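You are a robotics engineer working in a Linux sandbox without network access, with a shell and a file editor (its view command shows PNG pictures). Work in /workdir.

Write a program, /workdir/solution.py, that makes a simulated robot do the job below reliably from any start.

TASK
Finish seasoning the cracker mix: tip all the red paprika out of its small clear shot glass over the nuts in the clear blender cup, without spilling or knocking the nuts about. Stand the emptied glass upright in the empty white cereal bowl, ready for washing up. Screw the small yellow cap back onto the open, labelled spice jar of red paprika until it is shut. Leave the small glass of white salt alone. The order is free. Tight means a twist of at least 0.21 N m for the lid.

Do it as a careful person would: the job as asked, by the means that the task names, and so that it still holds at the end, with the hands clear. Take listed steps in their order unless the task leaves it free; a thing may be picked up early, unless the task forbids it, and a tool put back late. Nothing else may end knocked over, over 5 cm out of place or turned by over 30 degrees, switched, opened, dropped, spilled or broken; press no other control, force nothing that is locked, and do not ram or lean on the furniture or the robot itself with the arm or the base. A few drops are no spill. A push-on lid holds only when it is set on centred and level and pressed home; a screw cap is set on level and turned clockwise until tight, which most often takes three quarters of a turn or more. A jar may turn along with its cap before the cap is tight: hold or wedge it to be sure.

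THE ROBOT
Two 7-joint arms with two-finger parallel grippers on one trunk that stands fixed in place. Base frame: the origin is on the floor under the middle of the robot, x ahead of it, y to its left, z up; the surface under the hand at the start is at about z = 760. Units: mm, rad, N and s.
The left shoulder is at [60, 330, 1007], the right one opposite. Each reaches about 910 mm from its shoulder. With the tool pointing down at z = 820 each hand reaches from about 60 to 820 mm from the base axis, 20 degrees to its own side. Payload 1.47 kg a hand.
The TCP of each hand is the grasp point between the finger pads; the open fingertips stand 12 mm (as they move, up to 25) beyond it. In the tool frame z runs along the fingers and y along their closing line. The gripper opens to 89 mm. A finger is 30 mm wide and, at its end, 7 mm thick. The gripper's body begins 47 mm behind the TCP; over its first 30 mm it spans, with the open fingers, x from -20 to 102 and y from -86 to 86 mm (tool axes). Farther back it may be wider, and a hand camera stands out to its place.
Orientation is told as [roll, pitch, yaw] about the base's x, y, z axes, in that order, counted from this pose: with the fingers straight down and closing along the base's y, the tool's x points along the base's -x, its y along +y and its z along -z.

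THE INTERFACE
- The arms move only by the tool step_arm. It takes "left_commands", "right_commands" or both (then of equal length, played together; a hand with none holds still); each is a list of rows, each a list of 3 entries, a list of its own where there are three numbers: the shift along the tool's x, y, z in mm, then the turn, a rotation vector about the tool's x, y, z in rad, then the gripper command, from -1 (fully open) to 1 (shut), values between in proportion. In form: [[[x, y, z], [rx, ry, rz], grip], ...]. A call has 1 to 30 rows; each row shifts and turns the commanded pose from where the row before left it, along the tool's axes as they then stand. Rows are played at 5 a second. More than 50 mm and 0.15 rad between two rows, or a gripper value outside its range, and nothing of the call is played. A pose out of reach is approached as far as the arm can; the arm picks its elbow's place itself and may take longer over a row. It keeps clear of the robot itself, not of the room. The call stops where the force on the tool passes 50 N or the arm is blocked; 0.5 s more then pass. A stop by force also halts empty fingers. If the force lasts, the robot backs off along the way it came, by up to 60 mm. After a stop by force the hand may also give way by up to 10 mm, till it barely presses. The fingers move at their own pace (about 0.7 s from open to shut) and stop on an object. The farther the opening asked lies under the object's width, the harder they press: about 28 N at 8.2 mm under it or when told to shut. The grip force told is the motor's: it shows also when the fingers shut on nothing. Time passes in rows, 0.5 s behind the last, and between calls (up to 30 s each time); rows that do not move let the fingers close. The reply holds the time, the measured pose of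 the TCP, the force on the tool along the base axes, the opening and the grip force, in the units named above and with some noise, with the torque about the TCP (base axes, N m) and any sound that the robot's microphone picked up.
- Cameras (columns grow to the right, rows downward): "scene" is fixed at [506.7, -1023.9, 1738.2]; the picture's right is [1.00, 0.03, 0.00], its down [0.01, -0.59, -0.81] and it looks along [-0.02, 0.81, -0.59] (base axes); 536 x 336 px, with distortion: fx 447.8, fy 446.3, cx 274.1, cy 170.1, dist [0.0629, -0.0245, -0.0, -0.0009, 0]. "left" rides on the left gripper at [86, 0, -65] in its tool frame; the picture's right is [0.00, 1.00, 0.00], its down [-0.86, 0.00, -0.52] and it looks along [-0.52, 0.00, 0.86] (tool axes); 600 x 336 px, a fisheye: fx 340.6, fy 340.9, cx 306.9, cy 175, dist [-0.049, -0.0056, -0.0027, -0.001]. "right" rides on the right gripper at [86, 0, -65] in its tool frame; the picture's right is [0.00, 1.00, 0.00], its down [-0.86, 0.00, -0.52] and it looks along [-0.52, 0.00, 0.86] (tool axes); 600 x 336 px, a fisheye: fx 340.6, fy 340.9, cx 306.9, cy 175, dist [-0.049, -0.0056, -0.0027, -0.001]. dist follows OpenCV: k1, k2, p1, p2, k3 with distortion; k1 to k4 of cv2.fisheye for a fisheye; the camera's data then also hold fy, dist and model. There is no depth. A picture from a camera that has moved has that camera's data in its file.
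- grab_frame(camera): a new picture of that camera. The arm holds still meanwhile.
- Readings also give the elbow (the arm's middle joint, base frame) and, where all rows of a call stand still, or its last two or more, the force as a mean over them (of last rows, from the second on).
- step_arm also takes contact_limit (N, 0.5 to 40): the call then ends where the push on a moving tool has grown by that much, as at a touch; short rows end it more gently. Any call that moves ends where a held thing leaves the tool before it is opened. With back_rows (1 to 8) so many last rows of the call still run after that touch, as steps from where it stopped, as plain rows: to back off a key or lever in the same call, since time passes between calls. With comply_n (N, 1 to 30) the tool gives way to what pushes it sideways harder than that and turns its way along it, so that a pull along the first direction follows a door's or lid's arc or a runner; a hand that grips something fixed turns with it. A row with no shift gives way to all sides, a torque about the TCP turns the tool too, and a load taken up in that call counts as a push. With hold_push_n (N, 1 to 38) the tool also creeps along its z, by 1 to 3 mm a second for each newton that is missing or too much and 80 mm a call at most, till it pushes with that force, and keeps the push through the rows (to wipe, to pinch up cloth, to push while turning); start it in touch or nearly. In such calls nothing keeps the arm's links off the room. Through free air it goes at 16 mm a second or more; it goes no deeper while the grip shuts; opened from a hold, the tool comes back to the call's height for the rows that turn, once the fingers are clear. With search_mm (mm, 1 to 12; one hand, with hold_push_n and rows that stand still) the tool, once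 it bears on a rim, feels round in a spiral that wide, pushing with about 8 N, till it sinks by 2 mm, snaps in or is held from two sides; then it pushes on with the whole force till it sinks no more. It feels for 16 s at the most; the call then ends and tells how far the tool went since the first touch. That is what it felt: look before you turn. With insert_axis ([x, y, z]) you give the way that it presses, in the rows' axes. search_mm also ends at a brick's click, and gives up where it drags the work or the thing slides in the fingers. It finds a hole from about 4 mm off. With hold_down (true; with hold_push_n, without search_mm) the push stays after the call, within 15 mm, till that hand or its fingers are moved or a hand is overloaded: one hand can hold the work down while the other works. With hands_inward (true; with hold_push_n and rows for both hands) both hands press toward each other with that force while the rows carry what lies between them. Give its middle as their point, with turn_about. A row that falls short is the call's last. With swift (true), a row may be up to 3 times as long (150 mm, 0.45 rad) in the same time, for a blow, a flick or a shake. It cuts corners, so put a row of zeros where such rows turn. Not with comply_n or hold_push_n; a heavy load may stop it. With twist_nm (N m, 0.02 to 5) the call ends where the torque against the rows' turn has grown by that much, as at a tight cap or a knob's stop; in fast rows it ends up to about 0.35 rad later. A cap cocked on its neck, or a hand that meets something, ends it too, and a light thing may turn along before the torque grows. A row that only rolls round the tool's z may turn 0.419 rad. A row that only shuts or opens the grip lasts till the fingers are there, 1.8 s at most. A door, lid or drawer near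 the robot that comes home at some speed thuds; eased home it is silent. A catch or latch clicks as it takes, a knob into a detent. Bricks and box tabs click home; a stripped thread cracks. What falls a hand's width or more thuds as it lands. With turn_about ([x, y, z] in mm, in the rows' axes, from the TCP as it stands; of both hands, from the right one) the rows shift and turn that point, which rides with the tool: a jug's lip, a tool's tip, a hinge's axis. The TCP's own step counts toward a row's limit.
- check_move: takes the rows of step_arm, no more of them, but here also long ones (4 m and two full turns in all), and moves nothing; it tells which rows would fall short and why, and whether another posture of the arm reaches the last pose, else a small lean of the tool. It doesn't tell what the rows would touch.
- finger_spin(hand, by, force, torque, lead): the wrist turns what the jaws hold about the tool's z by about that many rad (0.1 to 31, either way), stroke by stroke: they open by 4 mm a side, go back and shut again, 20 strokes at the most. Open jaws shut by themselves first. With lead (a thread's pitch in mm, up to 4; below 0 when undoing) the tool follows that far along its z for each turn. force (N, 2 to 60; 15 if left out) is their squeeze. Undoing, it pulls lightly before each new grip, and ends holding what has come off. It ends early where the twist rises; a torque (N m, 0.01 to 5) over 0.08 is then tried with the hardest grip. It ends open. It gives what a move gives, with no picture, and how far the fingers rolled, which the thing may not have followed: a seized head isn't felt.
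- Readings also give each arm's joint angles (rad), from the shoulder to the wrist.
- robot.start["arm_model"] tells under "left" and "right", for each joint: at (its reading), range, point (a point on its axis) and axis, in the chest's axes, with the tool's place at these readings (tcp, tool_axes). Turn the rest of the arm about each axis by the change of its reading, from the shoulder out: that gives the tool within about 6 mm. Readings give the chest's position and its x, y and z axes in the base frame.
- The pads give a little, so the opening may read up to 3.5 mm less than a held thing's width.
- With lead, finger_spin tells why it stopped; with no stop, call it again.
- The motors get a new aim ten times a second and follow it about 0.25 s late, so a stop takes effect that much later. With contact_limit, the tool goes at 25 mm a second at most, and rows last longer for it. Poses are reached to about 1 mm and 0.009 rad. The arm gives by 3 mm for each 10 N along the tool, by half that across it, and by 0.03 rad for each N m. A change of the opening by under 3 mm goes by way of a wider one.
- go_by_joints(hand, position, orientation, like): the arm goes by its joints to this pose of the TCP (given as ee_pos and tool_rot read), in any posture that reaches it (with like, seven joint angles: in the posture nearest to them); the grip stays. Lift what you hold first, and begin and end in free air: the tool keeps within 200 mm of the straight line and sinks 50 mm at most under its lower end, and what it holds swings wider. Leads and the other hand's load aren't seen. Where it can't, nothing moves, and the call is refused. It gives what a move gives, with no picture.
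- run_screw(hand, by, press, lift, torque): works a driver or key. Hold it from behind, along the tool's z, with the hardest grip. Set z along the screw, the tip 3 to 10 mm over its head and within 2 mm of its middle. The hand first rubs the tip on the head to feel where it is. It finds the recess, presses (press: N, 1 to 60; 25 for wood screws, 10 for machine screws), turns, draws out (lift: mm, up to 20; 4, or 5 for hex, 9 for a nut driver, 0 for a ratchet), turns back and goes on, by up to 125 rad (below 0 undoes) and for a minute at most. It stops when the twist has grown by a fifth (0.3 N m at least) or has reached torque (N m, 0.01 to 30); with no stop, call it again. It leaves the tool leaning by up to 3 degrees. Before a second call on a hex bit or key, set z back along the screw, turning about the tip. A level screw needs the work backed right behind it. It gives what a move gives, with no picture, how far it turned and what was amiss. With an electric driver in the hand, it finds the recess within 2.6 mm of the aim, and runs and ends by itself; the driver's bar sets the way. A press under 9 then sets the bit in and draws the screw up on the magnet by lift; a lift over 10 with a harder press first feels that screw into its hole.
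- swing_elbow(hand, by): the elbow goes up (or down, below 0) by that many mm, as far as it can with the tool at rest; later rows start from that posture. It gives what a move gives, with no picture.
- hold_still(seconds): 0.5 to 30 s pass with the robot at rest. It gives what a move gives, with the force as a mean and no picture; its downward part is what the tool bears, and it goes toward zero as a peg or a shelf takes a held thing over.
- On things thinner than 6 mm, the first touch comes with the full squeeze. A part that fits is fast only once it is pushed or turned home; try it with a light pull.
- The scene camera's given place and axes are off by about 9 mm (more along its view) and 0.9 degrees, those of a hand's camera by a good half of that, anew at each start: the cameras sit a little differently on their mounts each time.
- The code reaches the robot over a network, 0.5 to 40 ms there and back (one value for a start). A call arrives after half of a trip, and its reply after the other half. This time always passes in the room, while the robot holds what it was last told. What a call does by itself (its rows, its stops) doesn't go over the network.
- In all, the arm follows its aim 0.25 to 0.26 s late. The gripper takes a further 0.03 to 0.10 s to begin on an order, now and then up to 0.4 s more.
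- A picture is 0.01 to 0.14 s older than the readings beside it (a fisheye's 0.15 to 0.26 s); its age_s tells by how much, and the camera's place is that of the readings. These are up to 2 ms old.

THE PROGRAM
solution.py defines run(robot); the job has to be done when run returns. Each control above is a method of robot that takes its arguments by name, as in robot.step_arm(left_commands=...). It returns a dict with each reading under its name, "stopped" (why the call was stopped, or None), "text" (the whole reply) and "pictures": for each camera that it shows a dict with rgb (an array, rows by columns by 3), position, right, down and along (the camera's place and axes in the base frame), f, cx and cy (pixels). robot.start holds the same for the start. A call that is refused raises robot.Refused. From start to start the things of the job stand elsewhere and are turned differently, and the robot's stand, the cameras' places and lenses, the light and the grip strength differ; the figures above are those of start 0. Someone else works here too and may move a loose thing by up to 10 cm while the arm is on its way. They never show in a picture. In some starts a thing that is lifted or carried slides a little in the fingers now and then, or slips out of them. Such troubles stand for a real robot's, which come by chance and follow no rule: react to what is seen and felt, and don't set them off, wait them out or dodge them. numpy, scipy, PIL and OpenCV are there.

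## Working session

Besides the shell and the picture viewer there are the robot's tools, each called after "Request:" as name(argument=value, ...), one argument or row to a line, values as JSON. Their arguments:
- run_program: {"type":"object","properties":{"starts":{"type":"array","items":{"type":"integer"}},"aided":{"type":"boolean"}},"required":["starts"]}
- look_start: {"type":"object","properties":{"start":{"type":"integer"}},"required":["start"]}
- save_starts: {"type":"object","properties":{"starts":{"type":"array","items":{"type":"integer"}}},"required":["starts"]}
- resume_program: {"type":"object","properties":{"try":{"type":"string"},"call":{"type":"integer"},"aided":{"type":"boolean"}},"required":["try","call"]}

Start 0 reads:
time_s: 0.0
left_ee_pos: [317.2, 229.4, 1234.2]
left_tool_rot: [0.0, 0.0, 0.0]
left_force: [0.2, -0.5, 0.7]
left_torque: [0.03, -0.01, 0.02]
left_grip_width: 88.6
left_finger_force: 0.1
left_joint angles: [0.969, -0.548, -0.326, 1.709, -0.182, 1.951, -2.522]
left_elbow: [12.1, 430.6, 1283.6]
right_ee_pos: [372.8, -120.2, 1170.3]
right_tool_rot: [0.0, 0.0, 0.0]
right_force: [0.7, -0.9, 0.5]
right_torque: [-0.02, 0.01, 0.01]
right_grip_width: 88.7
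right_finger_force: 0.1
right_joint angles: [1.004, -0.302, -0.321, 1.744, -0.094, 1.684, -2.456]
right_elbow: [51.9, -373.1, 1301.3]
chest position: [-0.1, 0.1, 1007.1]
chest axes: [[1.0, -0.0002, 0.0], [0.0002, 1.0, 0.0], [0.0, 0.0, 1.0]]
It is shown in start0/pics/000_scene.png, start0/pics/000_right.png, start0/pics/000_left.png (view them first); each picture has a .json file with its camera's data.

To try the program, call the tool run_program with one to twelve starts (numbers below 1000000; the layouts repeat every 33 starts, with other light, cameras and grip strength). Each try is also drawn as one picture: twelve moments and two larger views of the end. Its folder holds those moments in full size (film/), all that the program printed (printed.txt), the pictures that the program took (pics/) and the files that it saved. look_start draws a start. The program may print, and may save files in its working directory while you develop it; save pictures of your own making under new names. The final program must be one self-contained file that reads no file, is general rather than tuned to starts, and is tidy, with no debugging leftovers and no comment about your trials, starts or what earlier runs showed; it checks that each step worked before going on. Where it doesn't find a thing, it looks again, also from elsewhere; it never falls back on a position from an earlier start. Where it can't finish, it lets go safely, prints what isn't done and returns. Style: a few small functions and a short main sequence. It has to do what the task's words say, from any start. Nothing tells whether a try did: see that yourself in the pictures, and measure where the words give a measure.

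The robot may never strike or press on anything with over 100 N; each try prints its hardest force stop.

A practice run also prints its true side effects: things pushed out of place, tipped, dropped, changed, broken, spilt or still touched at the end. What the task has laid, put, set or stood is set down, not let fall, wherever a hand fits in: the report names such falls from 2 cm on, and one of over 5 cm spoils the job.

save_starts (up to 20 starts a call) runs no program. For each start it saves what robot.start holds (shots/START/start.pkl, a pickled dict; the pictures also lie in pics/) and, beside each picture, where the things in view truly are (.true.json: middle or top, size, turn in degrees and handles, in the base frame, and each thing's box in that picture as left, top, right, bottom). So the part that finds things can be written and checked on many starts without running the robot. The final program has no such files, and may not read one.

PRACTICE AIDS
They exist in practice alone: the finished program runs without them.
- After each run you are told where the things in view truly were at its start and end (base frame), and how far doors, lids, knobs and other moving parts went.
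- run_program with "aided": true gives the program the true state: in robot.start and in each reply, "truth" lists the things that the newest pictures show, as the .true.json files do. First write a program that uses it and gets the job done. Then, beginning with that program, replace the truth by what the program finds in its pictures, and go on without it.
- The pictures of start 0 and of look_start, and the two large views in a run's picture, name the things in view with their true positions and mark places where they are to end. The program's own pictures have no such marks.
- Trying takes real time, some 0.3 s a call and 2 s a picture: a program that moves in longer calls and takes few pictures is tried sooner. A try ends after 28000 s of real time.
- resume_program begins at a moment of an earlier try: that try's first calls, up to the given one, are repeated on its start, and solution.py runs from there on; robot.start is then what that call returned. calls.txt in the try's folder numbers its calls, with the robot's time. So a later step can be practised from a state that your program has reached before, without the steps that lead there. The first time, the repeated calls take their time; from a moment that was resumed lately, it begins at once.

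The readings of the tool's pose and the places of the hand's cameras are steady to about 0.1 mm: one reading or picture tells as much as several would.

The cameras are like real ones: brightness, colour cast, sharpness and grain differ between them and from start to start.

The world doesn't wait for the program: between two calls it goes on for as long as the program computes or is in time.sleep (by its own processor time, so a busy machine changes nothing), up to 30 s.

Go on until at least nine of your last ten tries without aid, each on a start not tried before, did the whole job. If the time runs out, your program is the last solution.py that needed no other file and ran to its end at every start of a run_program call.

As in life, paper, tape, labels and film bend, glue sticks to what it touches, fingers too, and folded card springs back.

```bash
cd /workdir; ls -laR . | head -50; cat start0/pics/*.json; nproc; free -g; python3 -c "import numpy, scipy, cv2, PIL; print(numpy.__version__, scipy.__version__, cv2.__version__, PIL.__version__)"
```

```text
.:
total 16
drwxr-xr-x  4 agent agent 4096 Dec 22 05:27 .
drwxr-xr-x 22 root  root  4096 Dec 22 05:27 ..
drwxr-xr-x  2 agent agent 4096 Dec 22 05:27 pics
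drwxr-xr-x  3 agent agent 4096 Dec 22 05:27 start0

./pics:
total 8
drwxr-xr-x 2 agent agent 4096 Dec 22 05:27 .
drwxr-xr-x 4 agent agent 4096 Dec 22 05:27 ..

./start0:
total 12
drwxr-xr-x 3 agent agent 4096 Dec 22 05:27 .
drwxr-xr-x 4 agent agent 4096 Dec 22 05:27 ..
drwxr-xr-x 2 agent agent 4096 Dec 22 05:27 pics

./start0/pics:
total 752
drwxr-xr-x 2 agent agent   4096 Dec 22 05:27 .
drwxr-xr-x 3 agent agent   4096 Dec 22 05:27 ..
-rw-r--r-- 1 agent agent    271 Jan  1  1970 000_left.json
-rw-r--r-- 1 agent agent 250879 Jan  1  1970 000_left.png
-rw-r--r-- 1 agent agent    273 Jan  1  1970 000_right.json
-rw-r--r-- 1 agent agent 253663 Jan  1  1970 000_right.png
-rw-r--r-- 1 agent agent    273 Jan  1  1970 000_scene.json
-rw-r--r-- 1 agent agent 240739 Jan  1  1970 000_scene.png
{"position": [231.0, 229.7, 1297.8], "right": [0.0006, 1.0, 0.0001], "down": [0.8564, -0.0006, 0.5164], "along": [0.5164, -0.0002, -0.8564], "f": 340.6, "cx": 306.9, "cy": 175.0, "fy": 340.9, "dist": [-0.049, -0.0056, -0.0027, -0.001], "model": "fisheye", "age_s": 0.205}{"position": [286.2, -120.5, 1234.4], "right": [0.0005, 1.0, -0.0002], "down": [0.8565, -0.0003, 0.5161], "along": [0.5161, -0.0005, -0.8565], "f": 340.6, "cx": 306.9, "cy": 175.0, "fy": 340.9, "dist": [-0.049, -0.0056, -0.0027, -0.001], "model": "fisheye", "age_s": 0.205}{"position": [506.7, -1023.9, 1738.2], "right": [0.9997, 0.0254, 0.0], "down": [0.0149, -0.588, -0.8087], "along": [-0.0205, 0.8084, -0.5882], "f": 447.8, "cx": 274.1, "cy": 170.1, "fy": 446.3, "dist": [0.0629, -0.0245, -0.0, -0.0009, 0], "model": "radial", "age_s": 0.089}2
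               total        used        free      shared  buff/cache   available
Mem:               3           0           3           0           0           3
Swap:              0           0           0
2.3.5 1.16.1 4.12.0 12.3.0
```

View /workdir/start0/pics/000_scene.png

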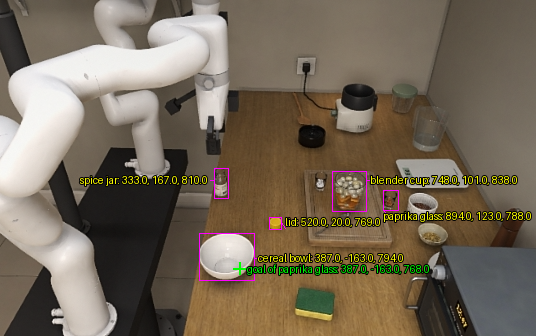

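View /workdir/start0/pics/000_right.png

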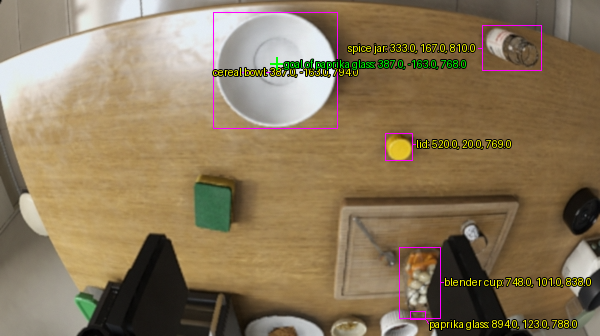

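View /workdir/start0/pics/000_left.png

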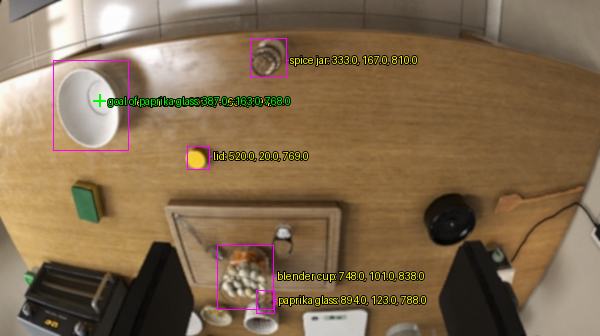

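Request:
save_starts(
  starts=[0,1,2,3,4,5,6,7,8,9,10,11,12,13,14,15,16,17,18,19],
)

```text
shots/0: start.pkl, pics/000_scene.true.json, pics/000_right.true.json, pics/000_left.true.json
shots/1: start.pkl, pics/000_scene.true.json, pics/000_right.true.json, pics/000_left.true.json
shots/2: start.pkl, pics/000_scene.true.json, pics/000_right.true.json, pics/000_left.true.json
shots/3: start.pkl, pics/000_scene.true.json, pics/000_right.true.json, pics/000_left.true.json
shots/4: start.pkl, pics/000_scene.true.json, pics/000_right.true.json, pics/000_left.true.json
shots/5: start.pkl, pics/000_scene.true.json, pics/000_right.true.json, pics/000_left.true.json
shots/6: start.pkl, pics/000_scene.true.json, pics/000_right.true.json, pics/000_left.true.json
shots/7: start.pkl, pics/000_scene.true.json, pics/000_right.true.json, pics/000_left.true.json
shots/8: start.pkl, pics/000_scene.true.json, pics/000_right.true.json, pics/000_left.true.json
shots/9: start.pkl, pics/000_scene.true.json, pics/000_right.true.json, pics/000_left.true.json
shots/10: start.pkl, pics/000_scene.true.json, pics/000_right.true.json, pics/000_left.true.json
shots/11: start.pkl, pics/000_scene.true.json, pics/000_right.true.json, pics/000_left.true.json
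shots/12: start.pkl, pics/000_scene.true.json, pics/000_right.true.json, pics/000_left.true.json
shots/13: start.pkl, pics/000_scene.true.json, pics/000_right.true.json, pics/000_left.true.json
shots/14: start.pkl, pics/000_scene.true.json, pics/000_right.true.json, pics/000_left.true.json
shots/15: start.pkl, pics/000_scene.true.json, pics/000_right.true.json, pics/000_left.true.json
shots/16: start.pkl, pics/000_scene.true.json, pics/000_right.true.json, pics/000_left.true.json
shots/17: start.pkl, pics/000_scene.true.json, pics/000_right.true.json, pics/000_left.true.json
shots/18: start.pkl, pics/000_scene.true.json, pics/000_right.true.json, pics/000_left.true.json
shots/19: start.pkl, pics/000_scene.true.json, pics/000_right.true.json, pics/000_left.true.json
```

```bash
cd /workdir; ls -R shots/0; cat shots/0/pics/000_scene.true.json; echo; cat shots/1/pics/000_scene.true.json; echo; python3 -c "
import pickle
d=pickle.load(open('shots/0/start.pkl','rb'))
for k,v in d.items():
    if k=='pictures':
        for c,p in v.items(): print(c,{kk:(vv if kk!='rgb' else vv.shape) for kk,vv in p.items()})
    else: print(k,repr(v))
"
```

```text
shots/0:
pics
start.pkl

shots/0/pics:
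000_left.json
000_left.png
000_left.true.json
000_right.json
000_right.png
000_right.true.json
000_scene.json
000_scene.png
000_scene.true.json
{"time_s": 0.0, "things": [{"name": "paprika glass", "centre": [894.0, 123.0, 788.0], "size": [41.0, 40.0, 56.0], "yaw": -108.0, "tilt": 0, "foot_top_z": [760.0, 816.0], "box": [383, 190, 398, 210]}, {"name": "blender cup", "centre": [748.0, 101.0, 838.0], "size": [101.0, 104.0, 100.0], "yaw": -90.0, "tilt": 0, "foot_top_z": [788.0, 888.0], "box": [332, 171, 366, 211]}, {"name": "bowl", "top": [387.0, -163.0, 768.0], "size": [54.0, 54.0], "yaw": -133.0}, {"name": "spice jar", "centre": [333.0, 167.0, 810.0], "size": [43.0, 43.0, 100.0], "yaw": -51.0, "tilt": 0, "foot_top_z": [760.0, 860.0], "box": [214, 168, 228, 198]}, {"name": "cereal bowl", "centre": [387.0, -163.0, 794.0], "size": [150.0, 148.0, 68.0], "yaw": -133.0, "tilt": 0, "foot_top_z": [760.0, 828.0], "box": [199, 233, 254, 280]}, {"name": "lid", "centre": [520.0, 20.0, 769.0], "size": [39.0, 39.0, 18.0], "yaw": -90.0, "tilt": 0, "foot_top_z": [760.0, 778.0], "box": [269, 217, 281, 229]}]}
{"time_s": 0.0, "things": [{"name": "paprika glass", "centre": [662.0, 289.0, 816.0], "size": [41.0, 40.0, 56.0], "yaw": 32.0, "tilt": 0, "foot_top_z": [788.0, 844.0], "box": [392, 241, 414, 272]}, {"name": "blender cup", "centre": [698.0, 151.0, 838.0], "size": [101.0, 104.0, 100.0], "yaw": -90.0, "tilt": 0, "foot_top_z": [788.0, 888.0], "box": [344, 254, 403, 325]}, {"name": "bowl", "top": [436.0, -64.0, 768.0], "size": [54.0, 54.0], "yaw": 113.0}, {"name": "spice jar", "centre": [495.0, 187.0, 810.0], "size": [43.0, 43.0, 100.0], "yaw": 161.0, "tilt": 0, "foot_top_z": [760.0, 860.0], "box": [304, 214, 325, 257]}]}
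stopped None
text 'time_s: 0.0\nleft_ee_pos: [317.2, 229.4, 1234.2]\nleft_tool_rot: [0.0, 0.0, 0.0]\nleft_force: [0.2, -0.5, 0.7]\nleft_torque: [0.03, -0.01, 0.02]\nleft_grip_width: 88.6\nleft_finger_force: 0.1\nleft_joint angles: [0.969, -0.548, -0.326, 1.709, -0.182, 1.951, -2.522]\nleft_elbow: [12.1, 430.6, 1283.6]\nright_ee_pos: [372.8, -120.2, 1170.3]\nright_tool_rot: [0.0, 0.0, 0.0]\nright_force: [0.7, -0.9, 0.5]\nright_torque: [-0.02, 0.01, 0.01]\nright_grip_width: 88.7\nright_finger_force: 0.1\nright_joint angles: [1.004, -0.302, -0.321, 1.744, -0.094, 1.684, -2.456]\nright_elbow: [51.9, -373.1, 1301.3]\nchest position: [-0.1, 0.1, 1007.1]\nchest axes: [[1.0, -0.0002, 0.0], [0.0002, 1.0, 0.0], [0.0, 0.0, 1.0]]'
time_s 0.0
left_ee_pos [317.2, 229.4, 1234.2]
left_tool_rot [0.0, 0.0, 0.0]
left_force [0.2, -0.5, 0.7]
left_torque [0.03, -0.01, 0.02]
left_grip_width 88.6
left_finger_force 0.1
left_joint angles [0.969, -0.548, -0.326, 1.709, -0.182, 1.951, -2.522]
left_elbow [12.1, 430.6, 1283.6]
right_ee_pos [372.8, -120.2, 1170.3]
right_tool_rot [0.0, 0.0, 0.0]
right_force [0.7, -0.9, 0.5]
right_torque [-0.02, 0.01, 0.01]
right_grip_width 88.7
right_finger_force 0.1
right_joint angles [1.004, -0.302, -0.321, 1.744, -0.094, 1.684, -2.456]
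right_elbow [51.9, -373.1, 1301.3]
chest position [-0.1, 0.1, 1007.1]
chest axes [[1.0, -0.0002, 0.0], [0.0002, 1.0, 0.0], [0.0, 0.0, 1.0]]
scene {'position': array([  506.7, -1023.9,  1738.2]), 'right': array([0.9997, 0.0254, 0.    ]), 'down': array([ 0.0149, -0.588 , -0.8087]), 'along': array([-0.0205,  0.8084, -0.5882]), 'f': 447.8, 'cx': 274.1, 'cy': 170.1, 'fy': 446.3, 'dist': array([ 0.0629, -0.0245, -0.    , -0.0009,  0.    ]), 'model': 'radial', 'age_s': 0.089, 'rgb': (336, 536, 3)}
right {'position': array([ 286.2, -120.5, 1234.4]), 'right': array([ 5.e-04,  1.e+00, -2.e-04]), 'down': array([ 8.565e-01, -3.000e-04,  5.161e-01]), 'along': array([ 5.161e-01, -5.000e-04, -8.565e-01]), 'f': 340.6, 'cx': 306.9, 'cy': 175.0, 'fy': 340.9, 'dist': array([-0.049 , -0.0056, -0.0027, -0.001 ]), 'model': 'fisheye', 'age_s': 0.205, 'rgb': (336, 600, 3)}
left {'position': array([ 231. ,  229.7, 1297.8]), 'right': array([6.e-04, 1.e+00, 1.e-04]), 'down': array([ 8.564e-01, -6.000e-04,  5.164e-01]), 'along': array([ 5.164e-01, -2.000e-04, -8.564e-01]), 'f': 340.6, 'cx': 306.9, 'cy': 175.0, 'fy': 340.9, 'dist': array([-0.049 , -0.0056, -0.0027, -0.001 ]), 'model': 'fisheye', 'age_s': 0.205, 'rgb': (336, 600, 3)}
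arm_model {'left': {'at': [0.96883, -0.54734, -0.32673, 1.70815, -0.18099, 1.9511, -2.52235], 'range': [[-3.05433, 3.05433], [-2.02458, 2.05949], [-3.05433, 3.05433], [-0.05236, 3.15905], [-3.05433, 3.05433], [-1.65806, 3.10669], [-3.05433, 3.05433]], 'point': [[60.0, 330.0, 0.0], [60.0, 330.0, 0.0], [-26.3, 455.7, 250.2], [11.6, 430.2, 276.1], [255.6, 273.4, 474.0], [255.6, 273.4, 474.0], [317.5, 229.3, 377.0]], 'axis': [[0.0, 0.0, -1.0], [0.8243, 0.5662, 0.0], [0.2947, -0.429, -0.8539], [0.6254, 0.7622, -0.1671], [-0.756, 0.539, -0.3713], [0.5805, 0.8143, 0.0], [-0.0001, 0.0, 1.0]], 'slides': [False, False, False, False, False, False, False], 'tcp': [317.5, 229.3, 227.2], 'tool_axes': [[-1.0, 0.0002, -0.0001], [0.0002, 1.0, 0.0], [0.0001, 0.0, -1.0]]}, 'right': {'at': [1.00339, -0.30247, -0.32062, 1.74446, -0.09477, 1.68459, -2.45603], 'range': [[-3.05433, 3.05433], [-2.02458, 2.05949], [-3.05433, 3.05433], [-0.05236, 3.15905], [-3.05433, 3.05433], [-1.65806, 3.10669], [-3.05433, 3.05433]], 'point': [[60.0, -330.0, 0.0], [60.0, -330.0, 0.0], [13.1, -403.6, 279.7], [52.6, -372.4, 294.5], [313.9, -168.2, 410.1], [313.9, -168.2, 410.1], [372.7, -120.1, 313.1]], 'axis': [[0.0, 0.0, 1.0], [-0.8433, 0.5375, 0.0], [-0.1601, -0.2512, 0.9546], [-0.6385, 0.7638, 0.0939], [0.7691, 0.629, 0.1136], [-0.6331, 0.7741, -0.0001], [0.0001, 0.0, -1.0]], 'slides': [False, False, False, False, False, False, False], 'tcp': [372.7, -120.1, 163.3], 'tool_axes': [[-1.0, 0.0001, -0.0001], [0.0001, 1.0, 0.0], [0.0001, 0.0, -1.0]]}}
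```

Request:
save_starts(
  starts=[20,21,22,23,24,25,26,27,28,29,30,31,32,33,34,35,36,37,38,39],
)

```text
shots/20: start.pkl, pics/000_scene.true.json, pics/000_right.true.json, pics/000_left.true.json
shots/21: start.pkl, pics/000_scene.true.json, pics/000_right.true.json, pics/000_left.true.json
shots/22: start.pkl, pics/000_scene.true.json, pics/000_right.true.json, pics/000_left.true.json
shots/23: start.pkl, pics/000_scene.true.json, pics/000_right.true.json, pics/000_left.true.json
shots/24: start.pkl, pics/000_scene.true.json, pics/000_right.true.json, pics/000_left.true.json
shots/25: start.pkl, pics/000_scene.true.json, pics/000_right.true.json, pics/000_left.true.json
shots/26: start.pkl, pics/000_scene.true.json, pics/000_right.true.json, pics/000_left.true.json
shots/27: start.pkl, pics/000_scene.true.json, pics/000_right.true.json, pics/000_left.true.json
shots/28: start.pkl, pics/000_scene.true.json, pics/000_right.true.json, pics/000_left.true.json
shots/29: start.pkl, pics/000_scene.true.json, pics/000_right.true.json, pics/000_left.true.json
shots/30: start.pkl, pics/000_scene.true.json, pics/000_right.true.json, pics/000_left.true.json
shots/31: start.pkl, pics/000_scene.true.json, pics/000_right.true.json, pics/000_left.true.json
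shots/32: start.pkl, pics/000_scene.true.json, pics/000_right.true.json, pics/000_left.true.json
shots/33: start.pkl, pics/000_scene.true.json, pics/000_right.true.json, pics/000_left.true.json
shots/34: start.pkl, pics/000_scene.true.json, pics/000_right.true.json, pics/000_left.true.json
shots/35: start.pkl, pics/000_scene.true.json, pics/000_right.true.json, pics/000_left.true.json
shots/36: start.pkl, pics/000_scene.true.json, pics/000_right.true.json, pics/000_left.true.json
shots/37: start.pkl, pics/000_scene.true.json, pics/000_right.true.json, pics/000_left.true.json
shots/38: start.pkl, pics/000_scene.true.json, pics/000_right.true.json, pics/000_left.true.json
shots/39: start.pkl, pics/000_scene.true.json, pics/000_right.true.json, pics/000_left.true.json
```

```bash
cd /workdir; mkdir -p tools view; cat > tools/summ.py <<'E'
import json,pickle,glob,os
import numpy as np
def truth(s):
    T={}
    for c in ['scene','left','right']:
        for t in json.load(open(f'/workdir/shots/{s}/pics/000_{c}.true.json'))['things']:
            T.setdefault(t['name'],dict(t,cams=''))['cams']+=c[0]
    return T
if __name__=='__main__':
  for s in sorted(int(x) for x in os.listdir('shots')):
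    T=truth(s); d=pickle.load(open(f'shots/{s}/start.pkl','rb'))
    print(s,' '.join(f"{n[:7]}{[int(v) for v in T[n]['centre']]}{T[n]['cams']}" if n in T else n+'??' for n in ['paprika glass','blender cup','spice jar','cereal bowl','lid']), [n for n in T if n not in ['paprika glass','blender cup','spice jar','cereal bowl','lid','bowl']])
    print('     sizes',[[int(v) for v in T[n]['size']] for n in ['paprika glass','blender cup','spice jar','cereal bowl','lid'] if n in T],'L',d['left_ee_pos'],'R',d['right_ee_pos'],'cam',d['pictures']['scene']['position'],d['pictures']['scene']['f'])
E
python3 tools/summ.py
```

```text
0 paprika[894, 123, 788]slr blender[748, 101, 838]slr spice j[333, 167, 810]slr cereal [387, -163, 794]slr lid[520, 20, 769]slr []
     sizes [[41, 40, 56], [101, 104, 100], [43, 43, 100], [150, 148, 68], [39, 39, 18]] L [317.2, 229.4, 1234.2] R [372.8, -120.2, 1170.3] cam [  506.7 -1023.9  1738.2] 447.8
1 paprika[662, 289, 816]slr blender[698, 151, 838]slr spice j[495, 187, 810]slr cereal bowl?? lid?? []
     sizes [[41, 40, 56], [101, 104, 100], [43, 43, 100]] L [310.0, 239.2, 1192.3] R [313.6, -66.0, 1252.3] cam [1015.5 -304.8 1443.8] 409.4
2 paprika[791, 97, 816]slr blender[698, 51, 838]slr spice j[315, 142, 810]slr cereal bowl?? lid?? []
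     sizes [[41, 40, 56], [101, 104, 100], [43, 43, 100]] L [369.8, 128.2, 1219.9] R [359.7, -154.8, 1206.5] cam [ 904.8 -530.  1692.7] 447.8
3 paprika[689, 152, 816]slr blender[698, 51, 838]slr spice j[300, 71, 810]slr cereal bowl?? lid?? []
     sizes [[41, 40, 56], [101, 104, 100], [43, 43, 100]] L [355.8, 163.8, 1218.7] R [349.2, -177.0, 1236.3] cam [ 400.3  577.5 1565. ] 424.1
4 paprika[835, 145, 816]slr blender[748, 51, 838]slr spice j[487, 257, 810]slr cereal bowl?? lid?? []
     sizes [[41, 40, 56], [101, 104, 100], [43, 43, 100]] L [318.4, 228.2, 1257.9] R [378.2, -101.2, 1230.8] cam [ 907.2  622.6 1511. ] 356.5
5 paprika[759, -26, 816]slr blender[698, 101, 838]slr spice j[300, 328, 810]slr cereal bowl?? lid?? ['salt glass']
     sizes [[41, 40, 56], [101, 104, 100], [43, 43, 100]] L [394.1, 242.8, 1177.7] R [370.9, -125.7, 1246.8] cam [ 177.4  727.3 1521.5] 320.3
6 paprika[848, 86, 788]slr blender[698, 51, 838]slr spice j[409, 233, 810]slr cereal [336, -184, 794]slr lid[470, -30, 769]slr []
     sizes [[41, 40, 56], [101, 104, 100], [43, 43, 100], [150, 148, 68], [39, 39, 18]] L [348.9, 178.6, 1222.5] R [371.1, -126.0, 1191.5] cam [1015.6 -318.5 1660. ] 347.0
7 paprika[717, -55, 816]slr blender[648, 51, 838]slr spice j[421, 73, 810]slr cereal bowl?? lid?? []
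     sizes [[41, 40, 56], [101, 104, 100], [43, 43, 100]] L [368.4, 131.8, 1248.8] R [352.3, -171.1, 1261.1] cam [ 259.9  665.8 1339.1] 401.2
8 paprika[895, -47, 788]slr blender[748, 51, 838]slr spice j[466, 330, 810]slr cereal bowl?? lid?? ['dehydrator timer dial']
     sizes [[41, 40, 56], [101, 104, 100], [43, 43, 100]] L [341.5, 192.1, 1208.0] R [470.6, -642.7, 1137.6] cam [ 951.4 -695.  1745.3] 410.5
9 paprika[755, 2, 816]slr blender[698, 101, 838]slr spice j[306, -19, 810]slr cereal bowl?? lid[470, 20, 769]slr ['macadamia nut', 'salt glass']
     sizes [[41, 40, 56], [101, 104, 100], [43, 43, 100], [39, 39, 18]] L [371.8, 122.9, 1178.9] R [338.2, -197.1, 1263.7] cam [ 666. -732. 1446.] 371.7
10 paprika[742, 191, 816]slr blender[698, 101, 838]slr spice j[361, -20, 810]slr cereal bowl?? lid?? []
     sizes [[41, 40, 56], [101, 104, 100], [43, 43, 100]] L [343.0, 188.9, 1260.4] R [352.0, -172.2, 1262.0] cam [ 930.4  501.4 1491.7] 296.1
11 paprika[719, 285, 816]slr blender[648, 151, 838]slr spice j[257, 224, 810]slr cereal bowl?? lid?? ['salt glass', 'macadamia nut']
     sizes [[41, 40, 56], [101, 104, 100], [43, 43, 100]] L [368.7, 279.6, 1169.6] R [386.9, -59.6, 1218.0] cam [ -23.9   11.8 1484.6] 257.9
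12 paprika[797, 73, 788]slr blender[648, 101, 838]slr spice j[452, 139, 810]slr cereal bowl?? lid?? []
     sizes [[41, 40, 56], [101, 104, 100], [43, 43, 100]] L [346.2, 182.7, 1227.0] R [376.0, -109.2, 1214.1] cam [ 169.7 -765.  1530.8] 303.5
13 paprika[716, -51, 816]slr blender[648, 51, 838]slr spice j[362, 190, 810]slr cereal bowl?? lid[420, -30, 769]slr ['macadamia nut', 'salt glass']
     sizes [[41, 40, 56], [101, 104, 100], [43, 43, 100], [39, 39, 18]] L [351.3, 172.8, 1179.2] R [368.9, -131.3, 1174.1] cam [ 869.4  700.8 1824.3] 447.8
14 paprika[789, -81, 816]slr blender[698, 51, 838]slr spice j[286, -2, 810]slr cereal [377, -179, 794]slr lid?? []
     sizes [[41, 40, 56], [101, 104, 100], [43, 43, 100], [150, 148, 68]] L [379.7, 96.0, 1229.5] R [348.0, -179.6, 1229.1] cam [ -769.5 -1119.5  1268.4] 447.8
15 paprika[724, 218, 816]slr blender[698, 101, 838]slr spice j[414, 186, 810]slr cereal bowl?? lid?? []
     sizes [[41, 40, 56], [101, 104, 100], [43, 43, 100]] L [343.1, 188.9, 1249.4] R [367.9, -134.2, 1247.5] cam [1048.1   82.4 1630.2] 344.5
16 paprika[897, -48, 788]slr blender[748, 51, 838]slr spice j[459, 268, 810]slr cereal bowl?? lid?? []
     sizes [[41, 40, 56], [101, 104, 100], [43, 43, 100]] L [335.6, 201.7, 1184.5] R [299.2, -114.1, 1262.6] cam [-2.2100e+01 -1.0000e+00  1.4857e+03] 210.3
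17 paprika[773, 221, 816]slr blender[748, 101, 838]slr spice j[415, 250, 810]slr cereal bowl?? lid?? []
     sizes [[41, 40, 56], [101, 104, 100], [43, 43, 100]] L [332.8, 206.7, 1204.6] R [315.9, -54.3, 1263.2] cam [   58.8 -1058.   2216.6] 447.8
18 paprika[833, -21, 816]slr blender[748, 101, 838]slr spice j[325, 258, 810]slr cereal [393, -133, 794]slr lid?? []
     sizes [[41, 40, 56], [101, 104, 100], [43, 43, 100], [150, 148, 68]] L [322.6, 221.9, 1250.9] R [372.7, -120.3, 1199.2] cam [ 284.9 -645.5 1518.6] 366.3
19 paprika[761, -66, 816]slr blender[698, 51, 838]slr spice j[311, 39, 810]slr cereal bowl?? lid[470, -30, 769]slr ['salt glass', 'macadamia nut']
     sizes [[41, 40, 56], [101, 104, 100], [43, 43, 100], [39, 39, 18]] L [358.4, 157.9, 1160.7] R [364.3, -143.5, 1249.7] cam [  636.7 -1079.4  1610.1] 447.8
20 paprika[848, -14, 788]slr blender[698, 101, 838]slr spice j[281, 117, 810]slr cereal [356, -117, 794]slr lid?? []
     sizes [[41, 40, 56], [101, 104, 100], [43, 43, 100], [150, 148, 68]] L [346.2, 182.9, 1224.9] R [365.6, -140.2, 1193.1] cam [ 435.3  804.3 1480.3] 446.3
21 paprika[758, -8, 816]slr blender[698, 101, 838]slr spice j[396, 114, 810]slr cereal bowl?? lid?? []
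     sizes [[41, 40, 56], [101, 104, 100], [43, 43, 100]] L [346.6, 182.1, 1189.7] R [372.2, -121.5, 1235.1] cam [ 913.6 -468.6 1556. ] 384.7
22 paprika[792, -41, 816]slr blender[698, 101, 838]slr spice j[321, 356, 810]slr cereal [397, -123, 794]slr lid?? []
     sizes [[41, 40, 56], [101, 104, 100], [43, 43, 100], [150, 148, 68]] L [332.8, 206.1, 1193.6] R [380.7, -90.7, 1228.6] cam [ 987.6 -241.3 1634.5] 316.6
23 paprika[778, 193, 816]slr blender[748, 101, 838]slr spice j[379, 285, 810]slr cereal bowl?? lid?? []
     sizes [[41, 40, 56], [101, 104, 100], [43, 43, 100]] L [334.9, 202.8, 1189.8] R [317.8, -41.0, 1232.3] cam [1057.2 -381.9 1542. ] 422.5
24 paprika[738, 150, 816]slr blender[698, 51, 838]slr spice j[410, 52, 810]slr cereal [406, -167, 794]slr lid[470, -30, 769]slr ['macadamia nut']
     sizes [[41, 40, 56], [101, 104, 100], [43, 43, 100], [150, 148, 68], [39, 39, 18]] L [369.7, 129.1, 1194.3] R [350.9, -173.8, 1169.6] cam [ 906.5 -233.  1670.2] 412.3
25 paprika[793, 88, 788]slr blender[648, 101, 838]slr spice j[238, 59, 810]slr cereal [278, -286, 794]slr lid[420, 20, 769]slr ['macadamia nut', 'salt glass']
     sizes [[41, 40, 56], [101, 104, 100], [43, 43, 100], [150, 148, 68], [39, 39, 18]] L [358.0, 158.6, 1171.9] R [363.7, -143.9, 1168.5] cam [ 674.  -708.9 1636.8] 431.0
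26 paprika[785, 204, 816]slr blender[748, 101, 838]slr spice j[334, 43, 810]slr cereal [455, -174, 794]slr lid[520, 20, 769]slr []
     sizes [[41, 40, 56], [101, 104, 100], [43, 43, 100], [150, 148, 68], [39, 39, 18]] L [259.7, 545.3, 1261.4] R [370.6, -126.5, 1165.8] cam [ -22.5  -12.5 1486.3] 276.4
27 paprika[848, 17, 788]slr blender[698, 101, 838]slr spice j[382, 221, 810]slr cereal [318, -139, 794]slr lid[470, 20, 769]slr []
     sizes [[41, 40, 56], [101, 104, 100], [43, 43, 100], [150, 148, 68], [39, 39, 18]] L [322.4, 222.4, 1223.3] R [375.1, -112.9, 1165.8] cam [ 746.8  610.7 1646.9] 447.8
28 paprika[774, 241, 816]slr blender[698, 101, 838]slr spice j[430, 126, 810]slr cereal bowl?? lid?? []
     sizes [[41, 40, 56], [101, 104, 100], [43, 43, 100]] L [339.1, 195.9, 1200.7] R [376.3, -107.8, 1235.3] cam [ 988.8 -118.8 1767.7] 409.9
29 paprika[768, -25, 816]slr blender[698, 101, 838]slr spice j[342, 6, 810]slr cereal [355, -180, 794]slr lid?? ['macadamia nut']
     sizes [[41, 40, 56], [101, 104, 100], [43, 43, 100], [150, 148, 68]] L [361.8, 150.0, 1190.6] R [362.6, -148.4, 1229.6] cam [ 612.6 -668.  1529.3] 421.0
30 paprika[785, -30, 816]slr blender[698, 101, 838]slr spice j[342, -54, 810]slr cereal bowl?? lid[470, 20, 769]slr ['macadamia nut', 'salt glass']
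     sizes [[41, 40, 56], [101, 104, 100], [43, 43, 100], [39, 39, 18]] L [374.6, 113.7, 1159.3] R [340.7, -192.9, 1264.3] cam [ 894.5 -646.  1439.7] 392.5
31 paprika[790, 155, 816]slr blender[698, 51, 838]slr spice j[399, 318, 810]slr cereal bowl?? lid[470, -30, 769]slr []
     sizes [[41, 40, 56], [101, 104, 100], [43, 43, 100], [39, 39, 18]] L [333.8, 204.6, 1172.0] R [368.6, -131.7, 1185.1] cam [ 995.8 -816.6 1916.1] 447.8
32 paprika[784, -50, 816]slr blender[698, 51, 838]slr spice j[371, 81, 810]slr cereal bowl?? lid[470, -30, 769]slr ['salt glass', 'macadamia nut']
     sizes [[41, 40, 56], [101, 104, 100], [43, 43, 100], [39, 39, 18]] L [379.5, 97.0, 1159.7] R [357.2, -160.6, 1213.5] cam [ 220.3  645.6 1255.1] 363.4
33 paprika[894, 123, 788]slr blender[748, 101, 838]slr spice j[333, 167, 810]slr cereal bowl?? lid?? []
     sizes [[41, 40, 56], [101, 104, 100], [43, 43, 100]] L [337.5, 198.1, 1228.2] R [378.6, -99.6, 1235.7] cam [ 302.5 -681.9 1598.9] 385.0
34 paprika[662, 289, 816]slr blender[698, 151, 838]slr spice j[495, 187, 810]slr cereal [436, -64, 794]slr lid[470, 70, 769]slr []
     sizes [[41, 40, 56], [101, 104, 100], [43, 43, 100], [150, 148, 68], [39, 39, 18]] L [328.2, 213.8, 1189.1] R [390.6, -28.7, 1183.0] cam [ 939.8 -256.1 1562. ] 407.0
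35 paprika[791, 97, 816]slr blender[698, 51, 838]slr spice j[315, 142, 810]slr cereal bowl?? lid?? []
     sizes [[41, 40, 56], [101, 104, 100], [43, 43, 100]] L [371.1, 125.2, 1225.7] R [368.1, -134.1, 1218.1] cam [ 872.5 -791.8 1470.3] 382.9
36 paprika[689, 152, 816]slr blender[698, 51, 838]slr spice j[300, 71, 810]slr cereal bowl?? lid?? []
     sizes [[41, 40, 56], [101, 104, 100], [43, 43, 100]] L [358.5, 157.5, 1211.8] R [366.5, -138.1, 1205.0] cam [1011.9 -313.  1614.8] 402.3
37 paprika[835, 145, 816]slr blender[748, 51, 838]slr spice j[487, 257, 810]slr cereal bowl?? lid?? []
     sizes [[41, 40, 56], [101, 104, 100], [43, 43, 100]] L [347.4, 180.2, 1183.2] R [314.2, -62.5, 1259.6] cam [ 995.9 -530.1 1529.7] 429.6
38 paprika[759, -26, 816]slr blender[698, 101, 838]slr spice j[300, 328, 810]slr cereal [386, -327, 794]slr lid?? ['salt glass']
     sizes [[41, 40, 56], [101, 104, 100], [43, 43, 100], [150, 148, 68]] L [380.5, 263.4, 1161.7] R [389.1, -558.2, 1158.3] cam [ -23.7    9.4 1484.6] 203.5
39 paprika[848, 86, 788]slr blender[698, 51, 838]slr spice j[409, 233, 810]slr cereal [336, -184, 794]slr lid?? []
     sizes [[41, 40, 56], [101, 104, 100], [43, 43, 100], [150, 148, 68]] L [351.4, 172.8, 1247.7] R [379.7, -95.2, 1211.4] cam [ 842.4 -378.6 1741.3] 374.5
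```

```bash
cd /workdir; cat > tools/mont.py <<'E'
import sys,cv2,numpy as np
def mont(files,out,cols=3,labels=None,scale=1):
    ims=[cv2.imread(f) if isinstance(f,str) else f for f in files]
    H=max(i.shape[0] for i in ims);W=max(i.shape[1] for i in ims)
    rows=(len(ims)+cols-1)//cols
    M=np.zeros((rows*H,cols*W,3),np.uint8)
    for k,i in enumerate(ims):
        y,x=k//cols*H,k%cols*W
        M[y:y+i.shape[0],x:x+i.shape[1]]=i
        if labels: cv2.putText(M,str(labels[k]),(x+4,y+16),0,0.55,(0,255,255),2)
    if scale!=1: M=cv2.resize(M,None,fx=scale,fy=scale,interpolation=cv2.INTER_CUBIC)
    cv2.imwrite(out,M)
if __name__=='__main__':
    out=sys.argv[1]; cols=int(sys.argv[2]); mont(sys.argv[3:],out,cols,[f.split('/')[-1] for f in sys.argv[3:]])
E
python3 -c "
import sys; sys.path.insert(0,'tools')
from mont import mont
mont([f'shots/{s}/pics/000_scene.png' for s in range(12)],'view/a.png',3,list(range(12)))
mont([f'shots/{s}/pics/000_left.png' for s in range(12)],'view/b.png',3,list(range(12)))
"
```

```text
(no output)
```

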